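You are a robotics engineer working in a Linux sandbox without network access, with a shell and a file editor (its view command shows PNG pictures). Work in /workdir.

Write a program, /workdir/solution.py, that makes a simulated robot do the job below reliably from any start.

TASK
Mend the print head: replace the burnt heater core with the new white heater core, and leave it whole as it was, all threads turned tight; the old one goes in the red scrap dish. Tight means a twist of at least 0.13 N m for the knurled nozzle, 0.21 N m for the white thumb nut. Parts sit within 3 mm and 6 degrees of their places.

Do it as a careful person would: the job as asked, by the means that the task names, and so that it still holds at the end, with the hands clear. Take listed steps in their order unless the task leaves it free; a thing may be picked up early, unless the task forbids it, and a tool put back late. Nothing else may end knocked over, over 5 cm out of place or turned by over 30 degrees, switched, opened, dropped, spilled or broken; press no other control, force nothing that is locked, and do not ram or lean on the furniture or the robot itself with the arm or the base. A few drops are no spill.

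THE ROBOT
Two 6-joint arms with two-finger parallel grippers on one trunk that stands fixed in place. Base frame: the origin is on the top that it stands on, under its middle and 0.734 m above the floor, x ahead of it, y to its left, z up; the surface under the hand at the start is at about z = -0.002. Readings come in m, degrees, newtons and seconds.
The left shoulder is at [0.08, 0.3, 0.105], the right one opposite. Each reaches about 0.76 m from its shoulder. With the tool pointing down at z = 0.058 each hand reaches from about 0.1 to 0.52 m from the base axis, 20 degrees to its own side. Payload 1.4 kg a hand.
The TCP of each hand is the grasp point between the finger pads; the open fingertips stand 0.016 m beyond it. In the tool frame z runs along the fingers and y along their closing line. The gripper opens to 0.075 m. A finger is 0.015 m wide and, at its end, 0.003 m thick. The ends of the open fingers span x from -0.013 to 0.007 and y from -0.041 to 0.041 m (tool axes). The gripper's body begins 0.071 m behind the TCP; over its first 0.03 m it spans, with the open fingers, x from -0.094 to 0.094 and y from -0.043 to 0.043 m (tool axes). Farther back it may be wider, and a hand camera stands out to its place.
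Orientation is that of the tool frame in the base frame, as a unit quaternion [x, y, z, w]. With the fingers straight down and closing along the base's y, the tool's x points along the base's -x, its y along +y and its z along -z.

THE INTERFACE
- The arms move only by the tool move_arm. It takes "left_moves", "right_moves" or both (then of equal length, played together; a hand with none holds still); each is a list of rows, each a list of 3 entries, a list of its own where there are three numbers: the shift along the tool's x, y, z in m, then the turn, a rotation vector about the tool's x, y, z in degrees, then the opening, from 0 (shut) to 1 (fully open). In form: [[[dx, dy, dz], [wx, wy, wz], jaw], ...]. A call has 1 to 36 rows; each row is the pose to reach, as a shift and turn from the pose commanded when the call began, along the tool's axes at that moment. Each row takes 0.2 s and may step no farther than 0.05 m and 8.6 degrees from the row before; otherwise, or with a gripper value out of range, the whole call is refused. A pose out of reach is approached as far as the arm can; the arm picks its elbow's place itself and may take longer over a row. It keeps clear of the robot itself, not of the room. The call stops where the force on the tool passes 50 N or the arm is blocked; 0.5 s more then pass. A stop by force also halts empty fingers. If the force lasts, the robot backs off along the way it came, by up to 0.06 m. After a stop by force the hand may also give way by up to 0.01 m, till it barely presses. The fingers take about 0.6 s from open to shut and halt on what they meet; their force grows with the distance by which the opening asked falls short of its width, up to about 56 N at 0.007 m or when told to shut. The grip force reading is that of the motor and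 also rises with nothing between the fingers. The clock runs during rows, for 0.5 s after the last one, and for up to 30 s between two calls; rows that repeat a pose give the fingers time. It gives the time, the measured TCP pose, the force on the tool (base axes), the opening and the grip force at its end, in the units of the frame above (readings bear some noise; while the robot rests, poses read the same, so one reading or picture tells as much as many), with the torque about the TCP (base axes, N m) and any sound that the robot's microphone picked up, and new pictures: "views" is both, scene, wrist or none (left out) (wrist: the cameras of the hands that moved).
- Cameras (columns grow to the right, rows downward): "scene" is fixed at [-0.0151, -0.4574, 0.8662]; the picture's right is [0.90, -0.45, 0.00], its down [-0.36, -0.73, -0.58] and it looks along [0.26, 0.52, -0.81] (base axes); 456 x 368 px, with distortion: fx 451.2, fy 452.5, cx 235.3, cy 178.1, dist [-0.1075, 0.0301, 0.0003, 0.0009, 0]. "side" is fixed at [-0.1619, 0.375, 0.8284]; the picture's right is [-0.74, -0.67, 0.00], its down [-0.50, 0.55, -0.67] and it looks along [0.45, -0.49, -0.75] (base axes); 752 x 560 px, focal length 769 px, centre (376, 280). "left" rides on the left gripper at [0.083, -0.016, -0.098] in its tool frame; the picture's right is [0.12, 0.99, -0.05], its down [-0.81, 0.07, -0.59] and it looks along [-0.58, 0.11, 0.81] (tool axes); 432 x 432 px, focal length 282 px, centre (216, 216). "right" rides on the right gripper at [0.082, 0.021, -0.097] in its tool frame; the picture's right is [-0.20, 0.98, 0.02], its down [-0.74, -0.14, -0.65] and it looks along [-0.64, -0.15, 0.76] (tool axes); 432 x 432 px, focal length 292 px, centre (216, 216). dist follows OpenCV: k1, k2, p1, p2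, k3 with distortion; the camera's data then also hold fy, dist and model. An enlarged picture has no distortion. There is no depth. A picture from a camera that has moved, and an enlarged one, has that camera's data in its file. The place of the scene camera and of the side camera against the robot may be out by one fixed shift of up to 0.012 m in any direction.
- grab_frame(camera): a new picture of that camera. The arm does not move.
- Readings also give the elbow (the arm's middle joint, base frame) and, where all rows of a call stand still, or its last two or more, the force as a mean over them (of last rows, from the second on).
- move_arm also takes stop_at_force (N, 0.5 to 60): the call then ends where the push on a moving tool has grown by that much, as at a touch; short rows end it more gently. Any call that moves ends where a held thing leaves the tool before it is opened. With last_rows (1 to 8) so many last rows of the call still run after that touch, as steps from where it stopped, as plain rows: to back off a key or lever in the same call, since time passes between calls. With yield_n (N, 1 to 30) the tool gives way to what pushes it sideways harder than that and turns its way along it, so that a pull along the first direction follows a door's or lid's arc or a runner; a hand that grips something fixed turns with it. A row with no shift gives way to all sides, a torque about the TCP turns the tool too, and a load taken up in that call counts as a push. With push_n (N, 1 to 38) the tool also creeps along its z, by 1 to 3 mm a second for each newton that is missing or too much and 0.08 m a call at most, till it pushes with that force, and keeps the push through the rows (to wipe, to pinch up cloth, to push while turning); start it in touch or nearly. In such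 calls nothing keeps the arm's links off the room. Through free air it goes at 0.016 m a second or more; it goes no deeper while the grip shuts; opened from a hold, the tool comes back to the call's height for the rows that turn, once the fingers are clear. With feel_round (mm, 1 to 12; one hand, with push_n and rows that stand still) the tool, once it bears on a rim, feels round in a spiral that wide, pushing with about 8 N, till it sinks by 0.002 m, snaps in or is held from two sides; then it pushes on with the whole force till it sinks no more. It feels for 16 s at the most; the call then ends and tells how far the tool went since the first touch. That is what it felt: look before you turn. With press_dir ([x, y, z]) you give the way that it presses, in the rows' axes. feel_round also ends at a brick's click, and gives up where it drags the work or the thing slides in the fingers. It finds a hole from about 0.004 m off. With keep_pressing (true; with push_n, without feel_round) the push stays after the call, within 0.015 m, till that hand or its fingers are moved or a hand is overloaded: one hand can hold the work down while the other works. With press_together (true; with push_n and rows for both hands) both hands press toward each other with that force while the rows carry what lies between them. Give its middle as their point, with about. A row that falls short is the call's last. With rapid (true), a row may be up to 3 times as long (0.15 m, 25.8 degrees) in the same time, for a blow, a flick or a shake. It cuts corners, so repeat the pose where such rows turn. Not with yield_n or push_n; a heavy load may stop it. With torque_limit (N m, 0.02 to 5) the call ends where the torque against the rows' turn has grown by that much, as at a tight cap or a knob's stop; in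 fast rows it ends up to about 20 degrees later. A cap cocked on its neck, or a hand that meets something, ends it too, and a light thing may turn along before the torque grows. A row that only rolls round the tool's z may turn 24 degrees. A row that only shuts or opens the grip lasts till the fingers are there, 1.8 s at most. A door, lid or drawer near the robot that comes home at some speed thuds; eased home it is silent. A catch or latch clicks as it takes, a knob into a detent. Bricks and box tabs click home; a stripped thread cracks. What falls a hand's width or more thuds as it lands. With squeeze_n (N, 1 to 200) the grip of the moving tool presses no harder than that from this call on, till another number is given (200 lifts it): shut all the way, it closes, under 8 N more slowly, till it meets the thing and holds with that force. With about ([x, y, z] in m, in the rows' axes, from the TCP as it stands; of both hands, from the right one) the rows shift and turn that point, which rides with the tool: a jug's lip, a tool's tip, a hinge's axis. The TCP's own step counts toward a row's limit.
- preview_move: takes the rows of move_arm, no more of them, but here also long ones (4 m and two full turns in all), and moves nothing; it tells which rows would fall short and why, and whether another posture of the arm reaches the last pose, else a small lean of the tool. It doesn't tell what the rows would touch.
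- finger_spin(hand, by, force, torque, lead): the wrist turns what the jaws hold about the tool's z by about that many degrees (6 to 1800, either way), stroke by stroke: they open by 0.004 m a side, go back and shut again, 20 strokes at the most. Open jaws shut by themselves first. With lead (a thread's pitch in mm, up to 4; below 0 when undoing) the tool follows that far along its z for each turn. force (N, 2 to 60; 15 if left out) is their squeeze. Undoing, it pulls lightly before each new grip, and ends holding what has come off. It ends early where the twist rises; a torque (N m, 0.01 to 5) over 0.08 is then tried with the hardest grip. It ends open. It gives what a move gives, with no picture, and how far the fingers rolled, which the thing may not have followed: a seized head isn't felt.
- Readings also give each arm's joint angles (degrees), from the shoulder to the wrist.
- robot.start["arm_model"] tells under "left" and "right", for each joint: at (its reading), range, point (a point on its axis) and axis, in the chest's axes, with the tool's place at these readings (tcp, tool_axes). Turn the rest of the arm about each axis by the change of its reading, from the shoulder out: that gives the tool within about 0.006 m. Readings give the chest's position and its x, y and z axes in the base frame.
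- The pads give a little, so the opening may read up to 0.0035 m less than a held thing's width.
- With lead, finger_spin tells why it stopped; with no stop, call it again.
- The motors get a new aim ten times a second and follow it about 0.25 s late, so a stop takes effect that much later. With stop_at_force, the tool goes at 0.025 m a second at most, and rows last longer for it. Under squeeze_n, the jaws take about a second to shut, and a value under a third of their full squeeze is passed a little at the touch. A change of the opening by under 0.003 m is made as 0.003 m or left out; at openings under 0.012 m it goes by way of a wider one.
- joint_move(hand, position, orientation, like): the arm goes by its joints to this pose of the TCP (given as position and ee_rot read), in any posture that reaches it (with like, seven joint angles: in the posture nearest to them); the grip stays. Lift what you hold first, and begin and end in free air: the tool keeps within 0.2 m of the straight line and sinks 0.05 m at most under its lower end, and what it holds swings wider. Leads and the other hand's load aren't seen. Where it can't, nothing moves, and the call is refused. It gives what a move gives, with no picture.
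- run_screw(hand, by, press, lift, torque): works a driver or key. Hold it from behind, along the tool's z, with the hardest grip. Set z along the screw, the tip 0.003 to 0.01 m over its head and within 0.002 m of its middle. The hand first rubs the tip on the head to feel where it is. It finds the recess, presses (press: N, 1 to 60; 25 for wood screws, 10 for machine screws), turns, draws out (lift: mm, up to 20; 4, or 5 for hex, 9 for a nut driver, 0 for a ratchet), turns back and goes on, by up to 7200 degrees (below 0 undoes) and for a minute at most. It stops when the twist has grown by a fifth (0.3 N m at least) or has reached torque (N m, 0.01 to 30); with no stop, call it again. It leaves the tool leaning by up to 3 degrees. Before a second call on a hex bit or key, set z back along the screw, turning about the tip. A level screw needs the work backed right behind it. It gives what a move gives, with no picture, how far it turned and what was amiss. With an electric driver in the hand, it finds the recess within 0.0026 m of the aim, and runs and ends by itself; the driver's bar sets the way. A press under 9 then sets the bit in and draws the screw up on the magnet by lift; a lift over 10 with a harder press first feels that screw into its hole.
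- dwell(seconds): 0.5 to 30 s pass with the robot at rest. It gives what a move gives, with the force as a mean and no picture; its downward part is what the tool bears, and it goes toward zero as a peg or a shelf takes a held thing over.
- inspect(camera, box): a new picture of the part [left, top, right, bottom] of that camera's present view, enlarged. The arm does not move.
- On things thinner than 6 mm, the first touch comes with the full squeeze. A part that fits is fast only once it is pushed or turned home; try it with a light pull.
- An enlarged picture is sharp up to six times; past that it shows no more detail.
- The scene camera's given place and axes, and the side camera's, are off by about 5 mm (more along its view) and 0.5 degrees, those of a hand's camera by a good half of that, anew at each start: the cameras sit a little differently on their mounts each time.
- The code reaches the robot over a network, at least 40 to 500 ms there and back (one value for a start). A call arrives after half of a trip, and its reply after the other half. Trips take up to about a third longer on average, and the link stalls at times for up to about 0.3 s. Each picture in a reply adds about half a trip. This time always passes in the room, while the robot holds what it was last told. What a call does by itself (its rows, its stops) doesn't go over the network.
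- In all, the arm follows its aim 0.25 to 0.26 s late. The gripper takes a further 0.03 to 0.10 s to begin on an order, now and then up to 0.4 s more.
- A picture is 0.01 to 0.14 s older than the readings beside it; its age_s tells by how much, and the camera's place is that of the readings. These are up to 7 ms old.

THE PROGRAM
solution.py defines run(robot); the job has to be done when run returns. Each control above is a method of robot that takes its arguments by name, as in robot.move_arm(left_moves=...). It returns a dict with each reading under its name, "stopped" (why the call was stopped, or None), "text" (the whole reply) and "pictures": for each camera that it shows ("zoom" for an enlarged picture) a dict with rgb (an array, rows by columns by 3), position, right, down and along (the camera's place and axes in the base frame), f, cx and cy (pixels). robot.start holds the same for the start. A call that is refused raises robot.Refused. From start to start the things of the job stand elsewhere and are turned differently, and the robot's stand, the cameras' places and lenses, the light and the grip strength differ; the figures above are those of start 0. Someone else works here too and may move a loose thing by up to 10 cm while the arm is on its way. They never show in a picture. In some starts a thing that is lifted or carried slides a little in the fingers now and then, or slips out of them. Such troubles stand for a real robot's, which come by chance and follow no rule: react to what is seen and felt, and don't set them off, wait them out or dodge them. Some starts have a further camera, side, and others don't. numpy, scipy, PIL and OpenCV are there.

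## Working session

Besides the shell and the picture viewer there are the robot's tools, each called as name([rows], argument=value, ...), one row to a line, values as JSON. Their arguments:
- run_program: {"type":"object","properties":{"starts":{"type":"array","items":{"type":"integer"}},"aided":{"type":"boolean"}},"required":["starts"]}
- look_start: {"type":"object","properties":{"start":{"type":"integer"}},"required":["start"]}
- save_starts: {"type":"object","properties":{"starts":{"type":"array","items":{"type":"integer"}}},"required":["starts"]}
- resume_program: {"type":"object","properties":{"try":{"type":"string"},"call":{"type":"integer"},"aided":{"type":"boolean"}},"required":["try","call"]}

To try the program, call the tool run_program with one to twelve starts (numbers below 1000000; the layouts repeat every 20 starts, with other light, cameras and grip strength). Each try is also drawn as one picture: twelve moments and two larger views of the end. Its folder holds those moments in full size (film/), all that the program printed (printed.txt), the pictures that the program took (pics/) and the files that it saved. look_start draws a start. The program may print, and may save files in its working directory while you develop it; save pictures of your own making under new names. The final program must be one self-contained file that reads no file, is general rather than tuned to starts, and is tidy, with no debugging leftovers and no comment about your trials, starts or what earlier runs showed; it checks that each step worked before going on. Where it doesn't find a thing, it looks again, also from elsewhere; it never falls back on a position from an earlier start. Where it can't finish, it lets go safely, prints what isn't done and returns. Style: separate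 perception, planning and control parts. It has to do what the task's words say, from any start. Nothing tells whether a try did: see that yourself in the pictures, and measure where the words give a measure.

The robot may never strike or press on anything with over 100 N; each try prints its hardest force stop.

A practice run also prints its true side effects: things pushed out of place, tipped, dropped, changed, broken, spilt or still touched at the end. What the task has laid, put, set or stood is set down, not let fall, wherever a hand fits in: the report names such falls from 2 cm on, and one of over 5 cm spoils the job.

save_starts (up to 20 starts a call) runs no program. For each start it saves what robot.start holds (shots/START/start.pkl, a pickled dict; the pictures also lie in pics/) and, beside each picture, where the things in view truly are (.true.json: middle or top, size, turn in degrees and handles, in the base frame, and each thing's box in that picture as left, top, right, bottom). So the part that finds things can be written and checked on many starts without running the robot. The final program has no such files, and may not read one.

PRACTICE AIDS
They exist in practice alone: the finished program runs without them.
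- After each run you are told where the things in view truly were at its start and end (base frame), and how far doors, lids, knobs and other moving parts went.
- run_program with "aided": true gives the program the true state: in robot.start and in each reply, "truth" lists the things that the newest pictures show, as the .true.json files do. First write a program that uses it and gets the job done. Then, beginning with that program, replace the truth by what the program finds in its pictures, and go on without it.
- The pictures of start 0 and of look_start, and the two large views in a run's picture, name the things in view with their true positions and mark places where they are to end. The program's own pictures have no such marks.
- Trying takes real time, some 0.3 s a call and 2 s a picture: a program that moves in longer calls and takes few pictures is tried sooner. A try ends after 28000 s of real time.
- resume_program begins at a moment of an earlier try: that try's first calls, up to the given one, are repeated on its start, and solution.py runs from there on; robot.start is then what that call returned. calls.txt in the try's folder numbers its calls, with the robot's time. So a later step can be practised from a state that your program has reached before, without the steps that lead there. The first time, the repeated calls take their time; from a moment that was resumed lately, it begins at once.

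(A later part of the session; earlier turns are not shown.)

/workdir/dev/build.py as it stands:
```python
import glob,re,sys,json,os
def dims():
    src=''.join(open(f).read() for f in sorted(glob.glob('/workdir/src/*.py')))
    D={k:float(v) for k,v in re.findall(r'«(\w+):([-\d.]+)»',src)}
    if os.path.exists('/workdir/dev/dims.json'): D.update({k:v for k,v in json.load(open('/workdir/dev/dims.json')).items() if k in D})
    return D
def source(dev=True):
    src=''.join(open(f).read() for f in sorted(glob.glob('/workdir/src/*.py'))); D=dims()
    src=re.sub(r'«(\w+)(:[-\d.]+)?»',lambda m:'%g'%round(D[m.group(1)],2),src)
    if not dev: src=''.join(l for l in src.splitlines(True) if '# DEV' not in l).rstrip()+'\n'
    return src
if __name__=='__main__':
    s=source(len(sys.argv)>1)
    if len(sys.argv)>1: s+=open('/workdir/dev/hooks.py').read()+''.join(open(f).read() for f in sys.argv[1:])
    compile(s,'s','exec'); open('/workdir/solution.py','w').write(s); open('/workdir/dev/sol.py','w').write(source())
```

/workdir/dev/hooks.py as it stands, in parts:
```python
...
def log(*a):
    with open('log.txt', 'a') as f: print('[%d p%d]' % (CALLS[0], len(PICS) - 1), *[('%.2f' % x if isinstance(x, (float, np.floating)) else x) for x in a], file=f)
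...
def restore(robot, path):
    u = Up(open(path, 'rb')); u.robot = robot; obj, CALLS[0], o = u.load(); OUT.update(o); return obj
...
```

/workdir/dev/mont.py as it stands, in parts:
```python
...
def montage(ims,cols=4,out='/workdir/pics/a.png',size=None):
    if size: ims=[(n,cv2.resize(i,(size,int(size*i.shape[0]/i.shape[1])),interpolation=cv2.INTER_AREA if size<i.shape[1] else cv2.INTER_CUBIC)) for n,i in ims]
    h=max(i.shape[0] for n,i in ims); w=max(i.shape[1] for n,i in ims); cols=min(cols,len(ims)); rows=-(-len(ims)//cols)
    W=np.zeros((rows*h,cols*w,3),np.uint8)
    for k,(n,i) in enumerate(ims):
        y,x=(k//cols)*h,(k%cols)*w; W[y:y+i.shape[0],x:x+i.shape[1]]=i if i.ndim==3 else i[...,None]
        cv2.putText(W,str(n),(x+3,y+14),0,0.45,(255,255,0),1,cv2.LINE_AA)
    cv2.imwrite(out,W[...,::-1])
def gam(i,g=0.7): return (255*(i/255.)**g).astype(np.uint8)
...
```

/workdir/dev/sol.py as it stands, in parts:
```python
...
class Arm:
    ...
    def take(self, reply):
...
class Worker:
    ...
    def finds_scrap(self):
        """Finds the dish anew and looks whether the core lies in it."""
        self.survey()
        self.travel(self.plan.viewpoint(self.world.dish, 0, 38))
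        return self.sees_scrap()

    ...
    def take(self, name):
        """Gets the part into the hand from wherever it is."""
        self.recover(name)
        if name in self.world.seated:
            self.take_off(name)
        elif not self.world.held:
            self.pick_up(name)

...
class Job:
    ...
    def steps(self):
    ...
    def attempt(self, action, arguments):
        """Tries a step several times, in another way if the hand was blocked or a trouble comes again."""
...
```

```bash
cd /workdir/dev && cat ck.py | head -20; ls; tail -12 ../runs/032_start412/solution.py; grep CHECKPOINT ../runs/033_start52064/log.txt; sed -n '/^def run/,$p' ../src/70_job.py
```

```text
# load a checkpoint offline
from replay import *
class Up(pickle.Unpickler):
    def persistent_load(s,i): return None if i=='robot' else getattr(sol,i)
def ck(run,n):
    job=Up(open('/workdir/runs/%s/ck_%s.pkl'%(run,n),'rb')).load()[0]; return job
def draw_map(plan,centre,half,layers,marks=()):
    ims=[]
    g=square_grid(centre,half,1.5)
    for z in layers:
        r=plan.map.room(np.dstack([g,np.full(g.shape[:2],z+plan.map.level)]))
        im=np.dstack([np.where(r>0,np.clip(120+3*r,0,255),40)]*3).astype(np.uint8)[::-1,::-1].copy()
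        for (x,y,rad) in marks: cv2.circle(im,(int((centre[1]+half-y)/1.5),int((centre[0]+half-x)/1.5)),int(rad/1.5),(0,0,255))
        cv2.putText(im,str(z),(5,15),0,.5,(0,200,0)); ims.append(im)
    return np.hstack(ims)
_e.py
b1.py
b2.py
build.py
bundle.py
bundle2.py
cal1.pkl
cal2.pkl
check.py
ck.py
e1.py
e2.py
e3.py
ed.py
exp1.py
exp2.py
exp3.py
exp4.py
expc.py
expd.py
full.py
hooks.py
lg.sh
lib0.py
maps.py
model0.py
mont.py
replay.py
res.py
rg.sh
setdims.py
sh2.py
show.py
sol.py
stop3.py
t1.py
t10.py
t11.py
t12.py
t13.py
t14.py
t15.py
t16.py
t17.py
t18.py
t19.py
t2.py
t20.py
t21.py
t22.py
t23.py
t24.py
t25.py
t26.py
t27.py
t28.py
t29.py
t3.py
t4.py
t5.py
t6.py
t7.py
t8.py
t9.py
tw.py
vis0.py
    job = restore(robot, '/workdir/runs/031_start412/ck_10.pkl'); w = job.worker; arm, eye, world = w.arm, w.eye, w.world; arm.take(robot.start)
    name = 'cover'; w.fetch(name)
    seat, lift = w.plan.seating(name), w.plan.lift(name)
    w.travel(up(lift + 8) @ seat @ inv(world.hold))
    for shift in lathe([(1.2, 0)], sides=6):
        eye.locate(); eye.see_held(); res = []
        for new in (0, 1, 0, 1):
            tool = frame(shift) @ seat @ inv(world.hold)
            arm.settle(up(lift) @ tool, 0.6)
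            res.append(slide2(w, tool, lift, 0, new))
            arm.move(up(lift) @ tool, 6)
        log('RES', shift, res, arm.opening)
[0 p-1] CHECKPOINT 0 call 0 t []
[25 p8] CHECKPOINT 1 call 25 t 33.00
[44 p18] CHECKPOINT 2 call 44 t 68.80
[73 p33] CHECKPOINT 3 call 73 t 103.50
[148 p48] CHECKPOINT 4 call 148 t 255.10
[173 p53] CHECKPOINT 5 call 173 t 293.60
[198 p58] CHECKPOINT 6 call 198 t 330.10
[243 p67] CHECKPOINT 7 call 243 t 417.50
[272 p74] CHECKPOINT 8 call 272 t 459.90
[309 p88] CHECKPOINT 9 call 309 t 520.50
[400 p109] CHECKPOINT 10 call 400 t 690.20
[442 p121] CHECKPOINT 11 call 442 t 759.30
[470 p130] CHECKPOINT 12 call 470 t 805.00
def run(robot):
    job = Job(robot)
    steps = list(job.steps())
    try:
        while steps:
            log('STEP', steps[0][0]); checkpoint(job, str(13 - len(steps)))  # DEV
            job.attempt(*steps[0][1:])
            del steps[0]
    except (Trouble, robot.Refused) as trouble:
        print(f"Stopped: {trouble}.  Not done: {'; '.join(step[0] for step in steps)}.")
    try:
        job.attempt(job.withdraw, ())
    except (Trouble, robot.Refused) as trouble:
        print(f'The hand could not be cleared: {trouble}.')
```

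```bash
cd /workdir/dev && cat > expe.py <<'EOF'
def main(robot):
    job = restore(robot, '/workdir/runs/033_start52064/ck_7.pkl'); w = job.worker; w.arm.take(robot.start)
    real = Worker.sees_scrap; n = [0]
    def fake(s):
        r = real(s); n[0] += 1; print('sees_scrap', r); return r and n[0] > 1
    Worker.sees_scrap = fake
    print('empty dish', w.finds_scrap()); n[0] = 0
    for step in list(job.steps())[7:9]:
        log('STEP', step[0]); job.attempt(*step[1:]); print('done', step[0], w.world.seated, list(w.world.loose))
EOF
cd .. && python3 dev/build.py dev/expe.py
```

```text
(no output)
```

resume_program(try="033_start52064", call=243)

```text
start 52064: the program ran to its end; ended at 610 s after 129 calls; force stops 0; side effects: the hand isn't clear of ph heater; picture: runs/034_start52064/film.png
truly, at the start (base frame, m): white heater core middle [0.465, 0.286, 0.001], turned -174.0 degrees; black fan duct middle [0.345, 0.167, 0.079], turned -149.0 degrees; knurled nozzle middle [0.356, 0.174, 0.09], turned 13.0 degrees; silicone cover middle [0.356, 0.174, 0.082], turned -149.0 degrees; white thumb nut middle [0.321, 0.153, 0.091], turned 163.0 degrees; red scrap dish top [0.201, 0.219, 0.0], turned -179.0 degrees; yellow thumb nut middle [0.519, 0.314, 0.002], turned -104.0 degrees; red scrap dish middle [0.201, 0.219, 0.007], turned -179.0 degrees; yellow thumb nut middle [0.612, 0.335, 0.002], turned -131.0 degrees; alcohol spray bottle middle [0.539, 0.504, 0.111], turned -80.0 degrees; print head leaflet middle [0.427, -0.053, 0.14], turned -157.0 degrees; fan bracket middle [0.677, 0.26, 0.004], turned -88.0 degrees; blue heat sink middle [0.666, 0.464, 0.008], turned 178.0 degrees; blue heat sink middle [0.718, 0.462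, 0.008], turned 178.0 degrees; heat sink strip middle [0.744, 0.463, -0.001], turned 178.0 degrees; blue heat sink middle [0.769, 0.46, 0.008], turned 178.0 degrees
truly, at the end (base frame, m): white heater core middle [0.356, 0.174, 0.076], turned 126.0 degrees; black fan duct middle [0.241, 0.353, 0.0], turned -153.0 degrees; knurled nozzle middle [0.297, 0.271, 0.003], turned -109.0 degrees; silicone cover middle [0.402, 0.344, 0.008], turned -155.0 degrees; white thumb nut middle [0.344, 0.315, 0.002], turned -132.0 degrees; red scrap dish top [0.201, 0.219, 0.0], turned -179.0 degrees; red scrap dish middle [0.201, 0.219, 0.007], turned -179.0 degrees; print head leaflet middle [0.427, -0.053, 0.14], turned -157.0 degrees; yellow thumb nut middle [0.519, 0.314, 0.002], turned -104.0 degrees; yellow thumb nut middle [0.612, 0.335, 0.002], turned -131.0 degrees; fan bracket middle [0.677, 0.26, 0.004], turned -88.0 degrees; alcohol spray bottle middle [0.539, 0.504, 0.111], turned -80.0 degrees; blue heat sink middle [0.666, 0.464, 0.008], turned 178.0 degrees
sees_scrap False
empty dish False
sees_scrap True
sees_scrap True
done put the old core in the dish {} ['new core', 'nut', 'duct', 'cover', 'nozzle']
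done fit the new core {'new core': np.float64(-0.0244995296545909)} ['nut', 'duct', 'cover', 'nozzle']
```

```bash
cd /workdir && python3 dev/build.py && python3 dev/check.py; grep -n -i -E "DEV|log\(|open\(|pickle|truth|trial|debug" solution.py; cp solution.py old/final_v1.py
```

```text
undefined self in top
long lines [] lines 1872
311:    return np.log(np.asarray(rgb, np.float32) + 20) @ mix.T
318:        return np.log(colour[..., :2] / colour[..., 1:])
```

run_program(starts=[73001,73026,73051,73072,73094,73115,73136,73157,73178,73190,73213,73224])

```text
start 73001: the program ran to its end; ended at 960 s after 549 calls; force stops 0; side effects: none; picture: runs/035_start73001/film.png
truly, at the start (base frame, m): white heater core middle [0.306, 0.015, -0.001], turned -44.0 degrees; black fan duct middle [0.208, -0.076, 0.076], turned -101.0 degrees; silicone cover middle [0.21, -0.064, 0.079], turned -101.0 degrees; white thumb nut middle [0.202, -0.101, 0.087], turned -101.0 degrees; red scrap dish top [0.174, -0.195, -0.003], turned -103.0 degrees; fan bracket middle [0.379, 0.226, 0.002], turned 2.0 degrees; yellow thumb nut middle [0.257, 0.278, 0.0], turned -90.0 degrees; print head leaflet middle [0.516, -0.156, 0.119], turned -96.0 degrees; control board leaflet middle [0.588, 0.316, 0.119], turned -101.0 degrees; blue heat sink middle [0.222, 0.372, 0.006], turned -106.0 degrees; blue heat sink middle [0.208, 0.327, 0.006], turned -106.0 degrees; stepper driver middle [0.347, 0.479, -0.002], turned -134.0 degrees; orange honeycomb basket middle [0.276, -0.471, 0.058], turned 25.0 degrees; heat sink strip middle [0.227, 0.395, -0.003], turned -106.0 degrees; blue heat sink middle [0.235, 0.417, 0.006], turned -106.0 degrees; stepper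 driver middle [0.435, 0.495, -0.002], turned -143.0 degrees
truly, at the end (base frame, m): white heater core middle [0.21, -0.064, 0.072], turned 22.0 degrees; black fan duct middle [0.208, -0.077, 0.076], turned -101.0 degrees; silicone cover middle [0.21, -0.064, 0.079], turned -99.0 degrees; white thumb nut middle [0.202, -0.101, 0.087], turned 70.0 degrees; burnt heater core middle [0.173, -0.192, 0.003], turned 155.0 degrees; red scrap dish top [0.174, -0.195, -0.003], turned -103.0 degrees; yellow thumb nut middle [0.257, 0.278, 0.0], turned -90.0 degrees; silica bead jar middle [0.226, 0.13, 0.049], turned -70.0 degrees; fan bracket middle [0.379, 0.226, 0.002], turned 2.0 degrees; blue heat sink middle [0.208, 0.327, 0.006], turned -106.0 degrees; blue heat sink middle [0.222, 0.372, 0.006], turned -106.0 degrees; blue heat sink middle [0.235, 0.417, 0.006], turned -106.0 degrees; control board leaflet middle [0.588, 0.316, 0.119], turned -101.0 degrees; heat sink strip middle [0.227, 0.395, -0.003], turned -106.0 degrees; yellow thumb nut middle [0.201, 0.204, 0.0], turned -86.0 degrees; red scrap dish middle [0.174, -0.195, 0.004], turned -103.0 degrees

start 73026: the program ran to its end; ended at 1445 s after 655 calls; force stops 0; side effects: none; picture: runs/035_start73026/film.png
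truly, at the start (base frame, m): white heater core middle [0.3, 0.053, 0.0], turned 83.0 degrees; black fan duct middle [0.233, -0.031, 0.075], turned -84.0 degrees; silicone cover middle [0.231, -0.02, 0.078], turned -84.0 degrees; white thumb nut middle [0.234, -0.056, 0.086], turned -84.0 degrees; red scrap dish top [0.155, -0.123, -0.002], turned 6.0 degrees; control board leaflet middle [0.48, 0.446, 0.119], turned -84.0 degrees; fan bracket middle [0.259, 0.231, 0.003], turned 41.0 degrees; blue heat sink middle [0.185, 0.342, 0.007], turned -87.0 degrees; yellow thumb nut middle [0.182, 0.265, 0.001], turned -72.0 degrees; silica bead jar middle [0.508, -0.433, 0.05], turned 15.0 degrees; blue heat sink middle [0.183, 0.388, 0.007], turned -87.0 degrees; red scrap dish middle [0.155, -0.123, 0.005], turned 6.0 degrees; print head leaflet middle [0.48, -0.089, 0.119], turned -94.0 degrees; heat sink strip middle [0.18, 0.41, -0.002], turned -87.0 degrees; blue heat sink middle [0.18, 0.433, 0.007], turned -87.0 degrees; yellow thumb nut middle [0.186, 0.153, 0.001], turned -27.0 degrees
truly, at the end (base frame, m): white heater core middle [0.23, -0.02, 0.072], turned 55.0 degrees; black fan duct middle [0.233, -0.032, 0.075], turned -84.0 degrees; knurled nozzle middle [0.231, -0.02, 0.085], turned -6.0 degrees; silicone cover middle [0.231, -0.02, 0.078], turned -84.0 degrees; white thumb nut middle [0.234, -0.056, 0.086], turned 55.0 degrees; burnt heater core middle [0.153, -0.12, 0.004], turned 129.0 degrees; red scrap dish top [0.155, -0.123, -0.002], turned 6.0 degrees; control board leaflet middle [0.48, 0.446, 0.119], turned -84.0 degrees; fan bracket middle [0.259, 0.231, 0.003], turned 41.0 degrees; blue heat sink middle [0.185, 0.342, 0.007],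 turned -87.0 degrees; red scrap dish middle [0.155, -0.123, 0.005], turned 6.0 degrees; print head leaflet middle [0.48, -0.089, 0.119], turned -94.0 degrees; yellow thumb nut middle [0.182, 0.265, 0.001], turned -72.0 degrees; blue heat sink middle [0.183, 0.388, 0.007], turned -87.0 degrees; blue heat sink middle [0.18, 0.433, 0.007], turned -87.0 degrees; heat sink strip middle [0.18, 0.41, -0.002], turned -87.0 degrees

start 73051: the program ran to its end; ended at 1051 s after 604 calls; force stops 0; side effects: none; picture: runs/035_start73051/film.png
truly, at the start (base frame, m): white heater core middle [0.184, 0.043, 0.004], turned 103.0 degrees; black fan duct middle [0.264, -0.096, 0.082], turned -85.0 degrees; silicone cover middle [0.262, -0.084, 0.085], turned -85.0 degrees; white thumb nut middle [0.265, -0.122, 0.093], turned -85.0 degrees; red scrap dish top [0.15, -0.146, 0.002], turned 42.0 degrees; control board leaflet middle [0.52, 0.389, 0.121], turned -85.0 degrees; fan bracket middle [0.353, 0.19, 0.007], turned -18.0 degrees; red honeycomb divider middle [0.4, -0.387, 0.158], turned 23.0 degrees; stepper driver middle [0.319, 0.473, 0.003], turned -114.0 degrees; print head leaflet middle [0.587, -0.067, 0.121], turned -80.0 degrees; blue heat sink middle [0.164, 0.289, 0.011], turned -86.0 degrees; blue heat sink middle [0.16, 0.337, 0.011], turned -86.0 degrees; stepper driver middle [0.239, 0.476, 0.003], turned -49.0 degrees; yellow thumb nut middle [0.234, 0.111, 0.005], turned -96.0 degrees; heat sink strip middle [0.157, 0.36, 0.002], turned -86.0 degrees; blue heat sink middle [0.157, 0.384, 0.011], turned -86.0 degrees
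truly, at the end (base frame, m): white heater core middle [0.262, -0.084, 0.078], turned 163.0 degrees; black fan duct middle [0.264, -0.096, 0.082], turned -85.0 degrees; knurled nozzle middle [0.262, -0.084, 0.092], turned 94.0 degrees; silicone cover middle [0.262, -0.084, 0.085], turned -61.0 degrees; white thumb nut middle [0.265, -0.122, 0.093], turned -162.0 degrees; burnt heater core middle [0.151, -0.145, 0.008], turned -55.0 degrees; red scrap dish top [0.15, -0.146, 0.002], turned 42.0 degrees; control board leaflet middle [0.52, 0.389, 0.121], turned -85.0 degrees; fan bracket middle [0.353, 0.19, 0.007], turned -18.0 degrees; blue heat sink middle [0.164, 0.289, 0.011], turned -86.0 degrees; blue heat sink middle [0.16, 0.337, 0.011], turned -86.0 degrees; stepper driver middle [0.319, 0.473, 0.003], turned -114.0 degrees; blue heat sink middle [0.157, 0.384, 0.011], turned -86.0 degrees; heat sink strip middle [0.157, 0.36, 0.002], turned -86.0 degrees; red honeycomb divider middle [0.4, -0.387, 0.158], turned 23.0 degrees; stepper driver middle [0.239, 0.476, 0.003], turned -49.0 degrees

start 73072: the program ran to its end; ended at 939 s after 559 calls; force stops 0; side effects: none; picture: runs/035_start73072/film.png
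truly, at the start (base frame, m): white heater core middle [0.249, 0.092, 0.0], turned 77.0 degrees; black fan duct middle [0.218, -0.095, 0.072], turned -98.0 degrees; silicone cover middle [0.219, -0.084, 0.075], turned -98.0 degrees; white thumb nut middle [0.215, -0.119, 0.083], turned -164.0 degrees; red scrap dish top [0.092, -0.099, -0.002], turned -121.0 degrees; print head leaflet middle [0.473, -0.244, 0.11], turned -90.0 degrees; control board leaflet middle [0.56, 0.301, 0.11], turned -98.0 degrees; stepper driver middle [0.397, 0.42, -0.001], turned -59.0 degrees; stepper driver middle [0.341, 0.438, -0.001], turned -74.0 degrees; fan bracket middle [0.345, 0.155, 0.002], turned -43.0 degrees; blue heat sink middle [0.239, 0.285, 0.006], turned -92.0 degrees; blue heat sink middle [0.241, 0.329, 0.006], turned -92.0 degrees; heat sink strip middle [0.24, 0.352, -0.003], turned -92.0 degrees; blue heat sink middle [0.242, 0.374, 0.006], turned -92.0 degrees; yellow thumb nut middle [0.247, 0.216, 0.0], turned -89.0 degrees; blue heat sink middle [0.244, 0.418, 0.006], turned -92.0 degrees
truly, at the end (base frame, m): white heater core middle [0.219, -0.084, 0.069], turned 170.0 degrees; black fan duct middle [0.218, -0.096, 0.072], turned -97.0 degrees; silicone cover middle [0.219, -0.084, 0.075], turned -114.0 degrees; white thumb nut middle [0.215, -0.119, 0.082], turned -10.0 degrees; burnt heater core middle [0.095, -0.103, 0.003], turned 168.0 degrees; red scrap dish top [0.092, -0.099, -0.002], turned -121.0 degrees; blue heat sink middle [0.239, 0.285, 0.006], turned -92.0 degrees; blue heat sink middle [0.241, 0.329, 0.006], turned -92.0 degrees; blue heat sink middle [0.242, 0.374, 0.006], turned -92.0 degrees; control board leaflet middle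 [0.56, 0.301, 0.11], turned -98.0 degrees; heat sink strip middle [0.24, 0.352, -0.003], turned -92.0 degrees; yellow thumb nut middle [0.247, 0.216, 0.0], turned -89.0 degrees; blue heat sink middle [0.244, 0.418, 0.006], turned -92.0 degrees; stepper driver middle [0.341, 0.438, -0.001], turned -74.0 degrees; stepper driver middle [0.397, 0.42, -0.001], turned -59.0 degrees; fan bracket middle [0.345, 0.155, 0.002], turned -43.0 degrees

start 73094: the program ran to its end; ended at 1050 s after 583 calls; force stops 0; side effects: none; picture: runs/035_start73094/film.png
truly, at the start (base frame, m): white heater core middle [0.275, 0.005, 0.006], turned -43.0 degrees; black fan duct middle [0.285, -0.091, 0.092], turned -93.0 degrees; silicone cover middle [0.285, -0.078, 0.096], turned -93.0 degrees; white thumb nut middle [0.282, -0.117, 0.106], turned 59.0 degrees; red scrap dish top [0.188, -0.089, 0.004], turned 164.0 degrees; print head leaflet middle [0.523, -0.2, 0.141], turned -110.0 degrees; blue heat sink middle [0.307, 0.344, 0.014], turned -60.0 degrees; yellow thumb nut middle [0.318, 0.241, 0.007], turned -101.0 degrees; fan bracket middle [0.411, 0.179, 0.009], turned 24.0 degrees; blue heat sink middle [0.283, 0.386, 0.014], turned -60.0 degrees; heat sink strip middle [0.269, 0.406, 0.003], turned -60.0 degrees; yellow thumb nut middle [0.279, 0.143, 0.007], turned -70.0 degrees; control board leaflet middle [0.633, 0.371, 0.141], turned -93.0 degrees; red scrap dish middle [0.188, -0.089, 0.012], turned 164.0 degrees; stepper driver middle [0.467, 0.585, 0.005], turned -48.0 degrees; red honeycomb divider middle [0.419, -0.552, 0.17], turned -83.0 degrees
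truly, at the end (base frame, m): white heater core middle [0.284, -0.079, 0.089], turned -53.0 degrees; black fan duct middle [0.285, -0.091, 0.093], turned -93.0 degrees; knurled nozzle middle [0.285, -0.078, 0.103], turned -62.0 degrees; silicone cover middle [0.285, -0.078, 0.096], turned -27.0 degrees; white thumb nut middle [0.282, -0.117, 0.105], turned 46.0 degrees; burnt heater core middle [0.187, -0.09, 0.01], turned -79.0 degrees; red scrap dish top [0.188, -0.089, 0.004], turned 164.0 degrees; blue heat sink middle [0.307, 0.344, 0.014], turned -60.0 degrees; yellow thumb nut middle [0.318, 0.241, 0.007], turned -101.0 degrees; blue heat sink middle [0.283, 0.386, 0.014], turned -60.0 degrees; blue heat sink middle [0.259, 0.428, 0.014], turned -60.0 degrees; heat sink strip middle [0.269, 0.406, 0.003], turned -60.0 degrees; fan bracket middle [0.411, 0.179, 0.009], turned 24.0 degrees; yellow thumb nut middle [0.279, 0.143, 0.007], turned -70.0 degrees; red scrap dish middle [0.188, -0.089, 0.012], turned 164.0 degrees; print head leaflet middle [0.523, -0.2, 0.141], turned -110.0 degrees

start 73115: the program ran to its end; ended at 1139 s after 591 calls; force stops 0; side effects: none; picture: runs/035_start73115/film.png
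truly, at the start (base frame, m): white heater core middle [0.293, 0.01, 0.004], turned 132.0 degrees; black fan duct middle [0.243, -0.142, 0.078], turned -93.0 degrees; silicone cover middle [0.243, -0.131, 0.081], turned -93.0 degrees; white thumb nut middle [0.241, -0.167, 0.09], turned 145.0 degrees; red scrap dish top [0.127, -0.132, 0.002], turned -18.0 degrees; control board leaflet middle [0.57, 0.287, 0.121], turned -93.0 degrees; stepper driver middle [0.423, 0.43, 0.003], turned -123.0 degrees; stepper driver middle [0.317, 0.423, 0.003], turned -84.0 degrees; print head leaflet middle [0.469, -0.2, 0.121], turned -105.0 degrees; blue heat sink middle [0.226, 0.348, 0.01], turned -107.0 degrees; blue heat sink middle [0.213, 0.304, 0.01], turned -107.0 degrees; fan bracket middle [0.354, 0.114, 0.006], turned -36.0 degrees; heat sink strip middle [0.204, 0.283, 0.001], turned -107.0 degrees; blue heat sink middle [0.185, 0.216, 0.01], turned -107.0 degrees; red scrap dish middle [0.127, -0.132, 0.008], turned -18.0 degrees; orange honeycomb basket middle [0.219, -0.567, 0.064], turned -2.0 degrees
truly, at the end (base frame, m): white heater core middle [0.243, -0.131, 0.075], turned -45.0 degrees; black fan duct middle [0.243, -0.143, 0.079], turned -94.0 degrees; knurled nozzle middle [0.243, -0.131, 0.088], turned -63.0 degrees; silicone cover middle [0.243, -0.131, 0.081], turned 117.0 degrees; white thumb nut middle [0.241, -0.167, 0.089], turned -81.0 degrees; burnt heater core middle [0.125, -0.135, 0.007], turned -39.0 degrees; red scrap dish top [0.127, -0.132, 0.002], turned -18.0 degrees; blue heat sink middle [0.226, 0.348, 0.01], turned -107.0 degrees; blue heat sink middle [0.213, 0.304, 0.01], turned -107.0 degrees; blue heat sink middle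 [0.199, 0.26, 0.01], turned -107.0 degrees; control board leaflet middle [0.57, 0.287, 0.121], turned -93.0 degrees; stepper driver middle [0.317, 0.423, 0.003], turned -84.0 degrees; heat sink strip middle [0.204, 0.283, 0.001], turned -107.0 degrees; yellow thumb nut middle [0.239, 0.193, 0.004], turned -110.0 degrees; blue heat sink middle [0.185, 0.216, 0.01], turned -107.0 degrees; print head leaflet middle [0.469, -0.2, 0.121], turned -105.0 degrees

start 73136: the program ran to its end; ended at 1147 s after 618 calls; force stops 0; side effects: none; picture: runs/035_start73136/film.png
truly, at the start (base frame, m): white heater core middle [0.409, 0.086, 0.004], turned -34.0 degrees; black fan duct middle [0.375, 0.18, 0.093], turned -167.0 degrees; silicone cover middle [0.387, 0.184, 0.096], turned -167.0 degrees; white thumb nut middle [0.348, 0.175, 0.107], turned -110.0 degrees; red scrap dish top [0.296, 0.242, 0.001], turned 113.0 degrees; red scrap dish middle [0.296, 0.242, 0.008], turned 113.0 degrees; print head leaflet middle [0.407, -0.087, 0.128], turned -172.0 degrees; yellow thumb nut middle [0.64, 0.25, 0.004], turned -176.0 degrees; yellow thumb nut middle [0.686, 0.312, 0.004], turned 152.0 degrees; blue heat sink middle [0.744, 0.358, 0.012], turned 158.0 degrees; fan bracket middle [0.73, 0.162, 0.007], turned -85.0 degrees; blue heat sink middle [0.79, 0.339, 0.012], turned 158.0 degrees; heat sink strip middle [0.814, 0.332, 0.001], turned 158.0 degrees
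truly, at the end (base frame, m): white heater core middle [0.387, 0.184, 0.089], turned 23.0 degrees; black fan duct middle [0.374, 0.18, 0.093], turned -167.0 degrees; knurled nozzle middle [0.387, 0.184, 0.104], turned 1.0 degrees; silicone cover middle [0.387, 0.184, 0.096], turned -17.0 degrees; white thumb nut middle [0.348, 0.175, 0.106], turned -75.0 degrees; burnt heater core middle [0.295, 0.243, 0.008], turned -71.0 degrees; red scrap dish top [0.296, 0.242, 0.001], turned 113.0 degrees; print head leaflet middle [0.407, -0.087, 0.128], turned -172.0 degrees; red scrap dish middle [0.296, 0.242, 0.008], turned 113.0 degrees

start 73157: the program ran to its end; ended at 1334 s after 689 calls; force stops 0; side effects: none; picture: runs/035_start73157/film.png
truly, at the start (base frame, m): white heater core middle [0.371, -0.001, 0.001], turned 163.0 degrees; black fan duct middle [0.292, -0.003, 0.088], turned -79.0 degrees; silicone cover middle [0.289, 0.009, 0.092], turned -79.0 degrees; white thumb nut middle [0.296, -0.029, 0.101], turned -178.0 degrees; red scrap dish top [0.198, -0.111, -0.001], turned -169.0 degrees; fan bracket middle [0.328, 0.346, 0.005], turned 15.0 degrees; yellow thumb nut middle [0.253, 0.215, 0.002], turned -122.0 degrees; yellow thumb nut middle [0.212, 0.307, 0.002], turned -66.0 degrees; blue heat sink middle [0.232, 0.392, 0.009], turned -73.0 degrees; blue heat sink middle [0.218, 0.439, 0.009], turned -73.0 degrees; control board leaflet middle [0.516, 0.529, 0.128], turned -79.0 degrees; heat sink strip middle [0.21, 0.462, -0.001], turned -73.0 degrees; red scrap dish middle [0.198, -0.111, 0.006], turned -169.0 degrees; print head leaflet middle [0.551, 0.009, 0.128], turned -78.0 degrees
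truly, at the end (base frame, m): black fan duct middle [0.292, -0.002, 0.089], turned -80.0 degrees; knurled nozzle middle [0.289, 0.009, 0.099], turned -25.0 degrees; silicone cover middle [0.289, 0.009, 0.092], turned -78.0 degrees; white thumb nut middle [0.296, -0.029, 0.101], turned -84.0 degrees; burnt heater core middle [0.198, -0.113, 0.006], turned -100.0 degrees; red scrap dish top [0.198, -0.111, -0.001], turned -169.0 degrees; red scrap dish middle [0.198, -0.111, 0.006], turned -169.0 degrees; yellow thumb nut middle [0.253, 0.215, 0.002], turned -122.0 degrees; print head leaflet middle [0.551, 0.009, 0.128], turned -78.0 degrees

start 73178: the program ran to its end; ended at 1100 s after 580 calls; force stops 0; side effects: none; picture: runs/035_start73178/film.png
truly, at the start (base frame, m): white heater core middle [0.171, -0.024, 0.002], turned 79.0 degrees; black fan duct middle [0.222, -0.091, 0.078], turned -97.0 degrees; knurled nozzle middle [0.223, -0.079, 0.088], turned -97.0 degrees; silicone cover middle [0.223, -0.079, 0.081], turned -97.0 degrees; white thumb nut middle [0.218, -0.116, 0.091], turned -123.0 degrees; red scrap dish top [0.312, 0.011, 0.0], turned 5.0 degrees; print head leaflet middle [0.503, -0.198, 0.118], turned -105.0 degrees; stepper driver middle [0.374, 0.429, 0.001], turned -87.0 degrees; control board leaflet middle [0.573, 0.308, 0.118], turned -97.0 degrees; fan bracket middle [0.377, 0.151, 0.005], turned -45.0 degrees; blue heat sink middle [0.248, 0.369, 0.009], turned -120.0 degrees; blue heat sink middle [0.272, 0.41, 0.009], turned -120.0 degrees; blue heat sink middle [0.225, 0.329, 0.009], turned -120.0 degrees; heat sink strip middle [0.235, 0.35, 0.0], turned -120.0 degrees; stepper driver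 middle [0.323, 0.452, 0.001], turned -88.0 degrees; blue heat sink middle [0.202, 0.289, 0.009], turned -120.0 degrees
truly, at the end (base frame, m): white heater core middle [0.223, -0.079, 0.075], turned 32.0 degrees; black fan duct middle [0.222, -0.091, 0.079], turned -97.0 degrees; knurled nozzle middle [0.223, -0.079, 0.088], turned 95.0 degrees; silicone cover middle [0.223, -0.079, 0.081], turned -84.0 degrees; white thumb nut middle [0.218, -0.116, 0.089], turned -92.0 degrees; red scrap dish top [0.312, 0.011, 0.0], turned 5.0 degrees; blue heat sink middle [0.225, 0.329, 0.009], turned -120.0 degrees; blue heat sink middle [0.248, 0.369, 0.009], turned -120.0 degrees; blue heat sink middle [0.202, 0.289, 0.009], turned -120.0 degrees; blue heat sink middle [0.272, 0.41, 0.009], turned -120.0 degrees; heat sink strip middle [0.235, 0.35, 0.0], turned -120.0 degrees; control board leaflet middle [0.573, 0.308, 0.118], turned -97.0 degrees; yellow thumb nut middle [0.225, 0.207, 0.003], turned -97.0 degrees; stepper driver middle [0.374, 0.429, 0.001], turned -87.0 degrees; stepper driver middle [0.323, 0.452, 0.001], turned -88.0 degrees; fan bracket middle [0.377, 0.151, 0.005], turned -45.0 degrees

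start 73190: the program ran to its end; ended at 1035 s after 557 calls; force stops 0; side effects: none; picture: runs/035_start73190/film.png
truly, at the start (base frame, m): white heater core middle [0.282, 0.557, 0.002], turned 128.0 degrees; black fan duct middle [0.394, 0.352, 0.076], turned -145.0 degrees; knurled nozzle middle [0.403, 0.359, 0.086], turned 6.0 degrees; silicone cover middle [0.403, 0.359, 0.079], turned -145.0 degrees; white thumb nut middle [0.373, 0.338, 0.089], turned 103.0 degrees; red scrap dish top [0.229, 0.334, 0.0], turned -56.0 degrees; print head leaflet middle [0.428, 0.111, 0.116], turned -141.0 degrees; red scrap dish middle [0.229, 0.334, 0.007], turned -56.0 degrees; alcohol spray bottle middle [0.47, 0.533, 0.106], turned 168.0 degrees; fan bracket middle [0.653, 0.398, 0.005], turned -7.0 degrees; yellow thumb nut middle [0.567, 0.572, 0.002], turned -162.0 degrees; silica bead jar middle [0.569, -0.011, 0.053], turned -146.0 degrees; distilled water bottle middle [0.745, 0.212, 0.09], turned 115.0 degrees; yellow thumb nut middle [0.655, 0.541, 0.002], turned -162.0 degrees
truly, at the end (base frame, m): white heater core middle [0.403, 0.359, 0.073], turned -122.0 degrees; black fan duct middle [0.394, 0.351, 0.077], turned -145.0 degrees; knurled nozzle middle [0.403, 0.359, 0.086], turned -148.0 degrees; silicone cover middle [0.403, 0.359, 0.079], turned -176.0 degrees; white thumb nut middle [0.373, 0.338, 0.087], turned -48.0 degrees; burnt heater core middle [0.228, 0.334, 0.006], turned 142.0 degrees; red scrap dish top [0.229, 0.334, 0.0], turned -56.0 degrees; alcohol spray bottle middle [0.47, 0.533, 0.106], turned 168.0 degrees; print head leaflet middle [0.428, 0.111, 0.116], turned -141.0 degrees; red scrap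 dish middle [0.229, 0.334, 0.007], turned -56.0 degrees

start 73213: the program ran to its end; ended at 1637 s after 780 calls; force stops 0; side effects: none; picture: runs/035_start73213/film.png
truly, at the start (base frame, m): white heater core middle [0.53, 0.095, -0.003], turned 100.0 degrees; black fan duct middle [0.455, 0.079, 0.076], turned 174.0 degrees; knurled nozzle middle [0.467, 0.079, 0.086], turned -101.0 degrees; silicone cover middle [0.467, 0.079, 0.079], turned 174.0 degrees; white thumb nut middle [0.429, 0.083, 0.088], turned -9.0 degrees; red scrap dish top [0.345, 0.207, -0.005], turned -169.0 degrees; print head leaflet middle [0.387, -0.16, 0.123], turned -179.0 degrees; red scrap dish middle [0.345, 0.207, 0.002], turned -169.0 degrees; silica bead jar middle [0.687, 0.128, 0.052], turned 180.0 degrees; fan bracket middle [0.745, -0.067, -0.001], turned -111.0 degrees; yellow thumb nut middle [0.744, 0.041, -0.003], turned -159.0 degrees
truly, at the end (base frame, m): white heater core middle [0.467, 0.079, 0.072], turned 32.0 degrees; black fan duct middle [0.455, 0.08, 0.076], turned 175.0 degrees; knurled nozzle middle [0.467, 0.079, 0.086], turned -72.0 degrees; silicone cover middle [0.467, 0.079, 0.079], turned -178.0 degrees; white thumb nut middle [0.429, 0.083, 0.087], turned -54.0 degrees; burnt heater core middle [0.344, 0.207, 0.001], turned -172.0 degrees; red scrap dish top [0.345, 0.207, -0.005], turned -169.0 degrees; print head leaflet middle [0.387, -0.16, 0.123], turned -179.0 degrees; red scrap dish middle [0.345, 0.207, 0.002], turned -169.0 degrees

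start 73224: the program ran to its end; ended at 1193 s after 656 calls; force stops 0; side effects: none; picture: runs/035_start73224/film.png
truly, at the start (base frame, m): white heater core middle [0.465, 0.286, 0.001], turned -174.0 degrees; black fan duct middle [0.345, 0.167, 0.079], turned -149.0 degrees; knurled nozzle middle [0.356, 0.174, 0.09], turned 13.0 degrees; silicone cover middle [0.356, 0.174, 0.082], turned -149.0 degrees; white thumb nut middle [0.321, 0.153, 0.091], turned 163.0 degrees; red scrap dish top [0.201, 0.219, 0.0], turned -179.0 degrees; yellow thumb nut middle [0.519, 0.314, 0.002], turned -104.0 degrees; red honeycomb divider middle [0.472, 0.47, 0.165], turned -171.0 degrees; silica bead jar middle [0.25, 0.442, 0.056], turned -124.0 degrees; red scrap dish middle [0.201, 0.219, 0.007], turned -179.0 degrees; yellow thumb nut middle [0.612, 0.335, 0.002], turned -131.0 degrees; print head leaflet middle [0.427, -0.053, 0.14], turned -157.0 degrees; fan bracket middle [0.677, 0.26, 0.004], turned -88.0 degrees; blue heat sink middle [0.666, 0.464, 0.008], turned 178.0 degrees; blue heat sink middle [0.718, 0.462, 0.008], turned 178.0 degrees; heat sink strip middle [0.744, 0.463, -0.001], turned 178.0 degrees
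truly, at the end (base frame, m): black fan duct middle [0.346, 0.167, 0.08], turned -149.0 degrees; knurled nozzle middle [0.356, 0.174, 0.089], turned -98.0 degrees; silicone cover middle [0.356, 0.174, 0.082], turned -152.0 degrees; white thumb nut middle [0.321, 0.153, 0.091], turned -33.0 degrees; burnt heater core middle [0.201, 0.22, 0.005], turned 79.0 degrees; red scrap dish top [0.201, 0.219, 0.0], turned -179.0 degrees; print head leaflet middle [0.427, -0.053, 0.14], turned -157.0 degrees; red scrap dish middle [0.201, 0.219, 0.007], turned -179.0 degrees; red honeycomb divider middle [0.472, 0.47, 0.165], turned -171.0 degrees; silica bead jar middle [0.25, 0.442, 0.056], turned -124.0 degrees
```

```bash
cd /workdir && head -c 900 runs/035_start73026/calls.txt; echo; tail -n 3 runs/035_start73026/calls.txt | cut -c1-400; for d in runs/035_*; do echo $d $(wc -c < $d/printed.txt) $(ls $d/pics/*.png | wc -l); done; ls runs/035_start73026/pics | head -6;  ls runs/035_start73026/film
```

```text
1 1.7 s move_arm
2 4.5 s move_arm
3 6.2 s move_arm
4 7.7 s move_arm
5 9.2 s move_arm
6 12.0 s move_arm
7 13.7 s move_arm
8 15.7 s move_arm
9 17.6 s move_arm
10 19.6 s move_arm
11 20.0 s grab_frame
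12 23.0 s move_arm
13 25.7 s move_arm
14 26.1 s grab_frame
15 26.9 s inspect
16 29.4 s move_arm
17 29.8 s grab_frame
18 30.4 s inspect
19 33.7 s move_arm
20 36.4 s move_arm
21 36.9 s grab_frame
22 37.6 s inspect
23 40.1 s move_arm
24 40.5 s grab_frame
25 41.1 s inspect
26 43.5 s move_arm
27 45.6 s move_arm
28 47.6 s move_arm
29 51.1 s move_arm
30 51.5 s grab_frame
31 52.1 s inspect
32 52.7 s inspect
33 58.0 s move_arm
34 58.4 s inspect
35 63.6 s move_arm
36 64.0 s inspect
37 70.8 s move_arm
38 71.2 s inspect
39 76.5 s move_arm
40 76.9 s inspect
41 82.3 s move_arm
42 82.7 s inspect
43 85.1 s move_arm
44 89.4 s move_arm
45 91.1 s move_arm
46 93.2 s move_arm
47 95.5 s move_arm
48 95.8 s grab_frame
653 1439.8 s move_arm
654 1441.2 s move_arm
655 1445.0 s move_arm
runs/035_start73001 0 152
runs/035_start73026 0 170
runs/035_start73051 0 166
runs/035_start73072 0 158
runs/035_start73094 0 157
runs/035_start73115 0 155
runs/035_start73136 0 161
runs/035_start73157 0 182
runs/035_start73178 0 158
runs/035_start73190 0 143
runs/035_start73213 0 210
runs/035_start73224 0 168
000_left.json
000_left.png
000_right.json
000_right.png
000_scene.json
000_scene.png
00_0s.png
01_51s.png
02_89s.png
03_151s.png
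04_222s.png
05_355s.png
06_491s.png
07_715s.png
08_835s.png
09_1031s.png
10_1212s.png
11_1445s.png
```

```bash
cd /workdir && for d in runs/035_*; do echo "${d#runs/035_start}: $(grep grab_frame $d/calls.txt | awk '$1>60{printf "%s ",$1}')"; done; ls runs/035_start73026/pics | sed -n 7,20p; cat dev/mont.py
```

```text
73001: 63 65 67 140 165 191 229 253 255 265 
73026: 63 65 67 157 181 206 261 284 286 296 
73051: 61 64 67 69 71 73 145 169 195 240 267 269 279 287 
73072: 61 64 67 69 71 73 128 151 177 229 252 254 264 
73094: 63 65 67 69 131 155 182 232 257 259 269 444 
73115: 63 65 67 69 130 153 181 228 252 254 263 
73136: 62 64 66 68 138 169 195 258 287 289 299 
73157: 62 69 77 79 81 193 218 245 294 322 324 333 
73178: 61 64 67 69 71 133 158 184 242 267 269 279 
73190: 117 144 171 214 238 240 250 
73213: 63 65 67 69 164 171 185 209 237 324 352 354 364 372 526 630 642 652 
73224: 61 63 65 67 143 170 197 247 271 273 282 
000_side.json
000_side.png
014_right.json
014_right.png
018_right.json
018_right.png
019_zoom.json
019_zoom.png
022_right.json
022_right.png
023_zoom.json
023_zoom.png
027_right.json
027_right.png
import sys,pickle,cv2,numpy as np,re
def montage(ims,cols=4,out='/workdir/pics/a.png',size=None):
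    if size: ims=[(n,cv2.resize(i,(size,int(size*i.shape[0]/i.shape[1])),interpolation=cv2.INTER_AREA if size<i.shape[1] else cv2.INTER_CUBIC)) for n,i in ims]
    h=max(i.shape[0] for n,i in ims); w=max(i.shape[1] for n,i in ims); cols=min(cols,len(ims)); rows=-(-len(ims)//cols)
    W=np.zeros((rows*h,cols*w,3),np.uint8)
    for k,(n,i) in enumerate(ims):
        y,x=(k//cols)*h,(k%cols)*w; W[y:y+i.shape[0],x:x+i.shape[1]]=i if i.ndim==3 else i[...,None]
        cv2.putText(W,str(n),(x+3,y+14),0,0.45,(255,255,0),1,cv2.LINE_AA)
    cv2.imwrite(out,W[...,::-1])
def gam(i,g=0.7): return (255*(i/255.)**g).astype(np.uint8)
if __name__=='__main__':
    L=[e for e in pickle.load(open(sys.argv[1]+'/log.pkl','rb')) if e['kind']=='pic']
    pat=sys.argv[2] if len(sys.argv)>2 else '.'
    montage([('%d %s'%(k,e['name']),gam(e['rgb'])) for k,e in enumerate(L) if re.search(pat,e['name'])],cols=int(sys.argv[3]) if len(sys.argv)>3 else 4,size=int(sys.argv[4]) if len(sys.argv)>4 else None)
```

```bash
cd /workdir/dev && cat > pv.py <<'EOF'
import sys,glob,cv2
from mont import montage,gam
def pics(run):
    d='/workdir/runs/'+run; calls=[(int(l.split()[0]),l.split()[3]) for l in open(d+'/calls.txt') if l.split()[3] in('grab_frame','inspect')]
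    F=sorted((f for f in glob.glob(d+'/pics/*.png') if not f.split('/')[-1].startswith('000_')),key=lambda f:int(f.split('/')[-1].split('_')[0]))
    assert len(F)==len(calls),(len(F),len(calls)); return [(c,k,f) for (c,k),f in zip(calls,F)]
def im(f): return gam(cv2.imread(f)[...,::-1])
if __name__=='__main__':
    out=[]
    for a in sys.argv[3:]:
        r,lo,hi=a.split(':'); out+=[('%s %d'%(r[-5:],c),im(f)) for c,k,f in pics(r) if int(lo)<=c<=int(hi)]
    montage(out,int(sys.argv[1]),size=int(sys.argv[2])); print(len(out))
EOF
python3 pv.py 8 190 035_start73213:155:186 035_start73213:364:378 035_start73213:515:530 035_start73213:618:668
```

```text
39
```

View /workdir/pics/a.png

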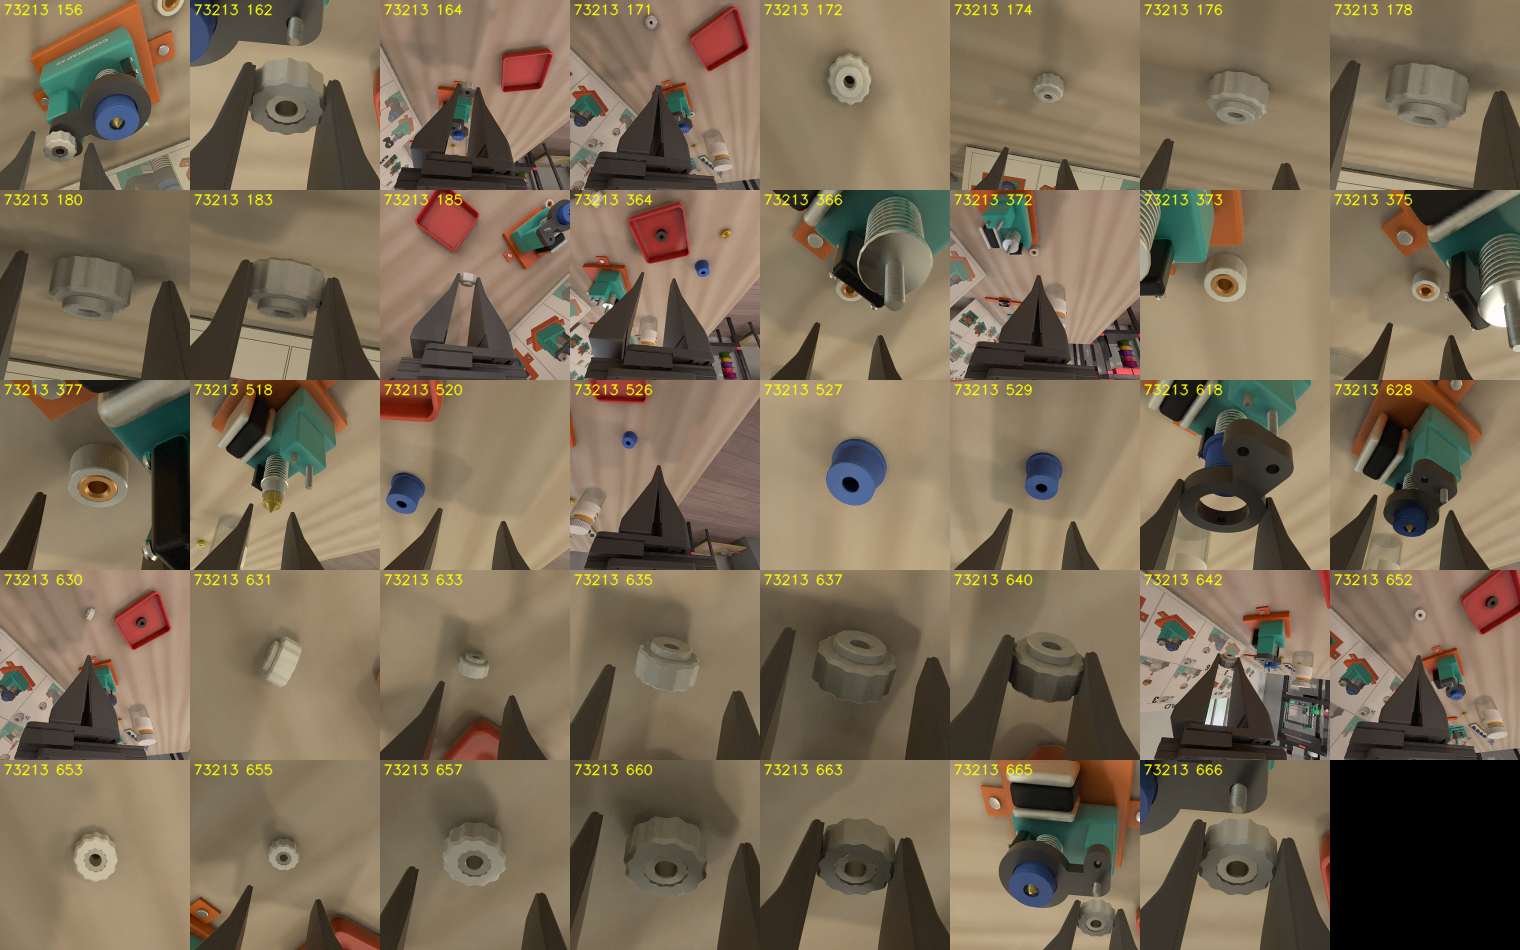

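```bash
cd /workdir/dev && python3 pv.py 7 200 035_start73051:279:294 035_start73094:434:451 && cp ../pics/a.png ../pics/b.png && cat > t30.py <<'EOF'
from pv import *
rows=[[],[],[]]
for d in sorted(glob.glob('/workdir/runs/035_*')):
    r=d.split('/')[-1]; P=pics(r); G=[p for p in P if p[1]=='grab_frame']
    i=max(i for i in range(len(G)-2) if G[i][0]>150 and G[i+1][0]-G[i][0]==2); dish=G[i+2]
    Z=[p for p in P if p[0]>dish[0]+15]; j=next(j for j in range(1,len(Z)) if Z[j][0]-Z[j-1][0]>=7)
    for k,p in enumerate((dish,Z[j],P[-1])): rows[k].append(('%s %d'%(r[-5:],p[0]),im(p[2])))
montage([x for h in (0,6) for row in rows for x in row[h:h+6]],6,size=200)
EOF
python3 t30.py
```

```text
12
```

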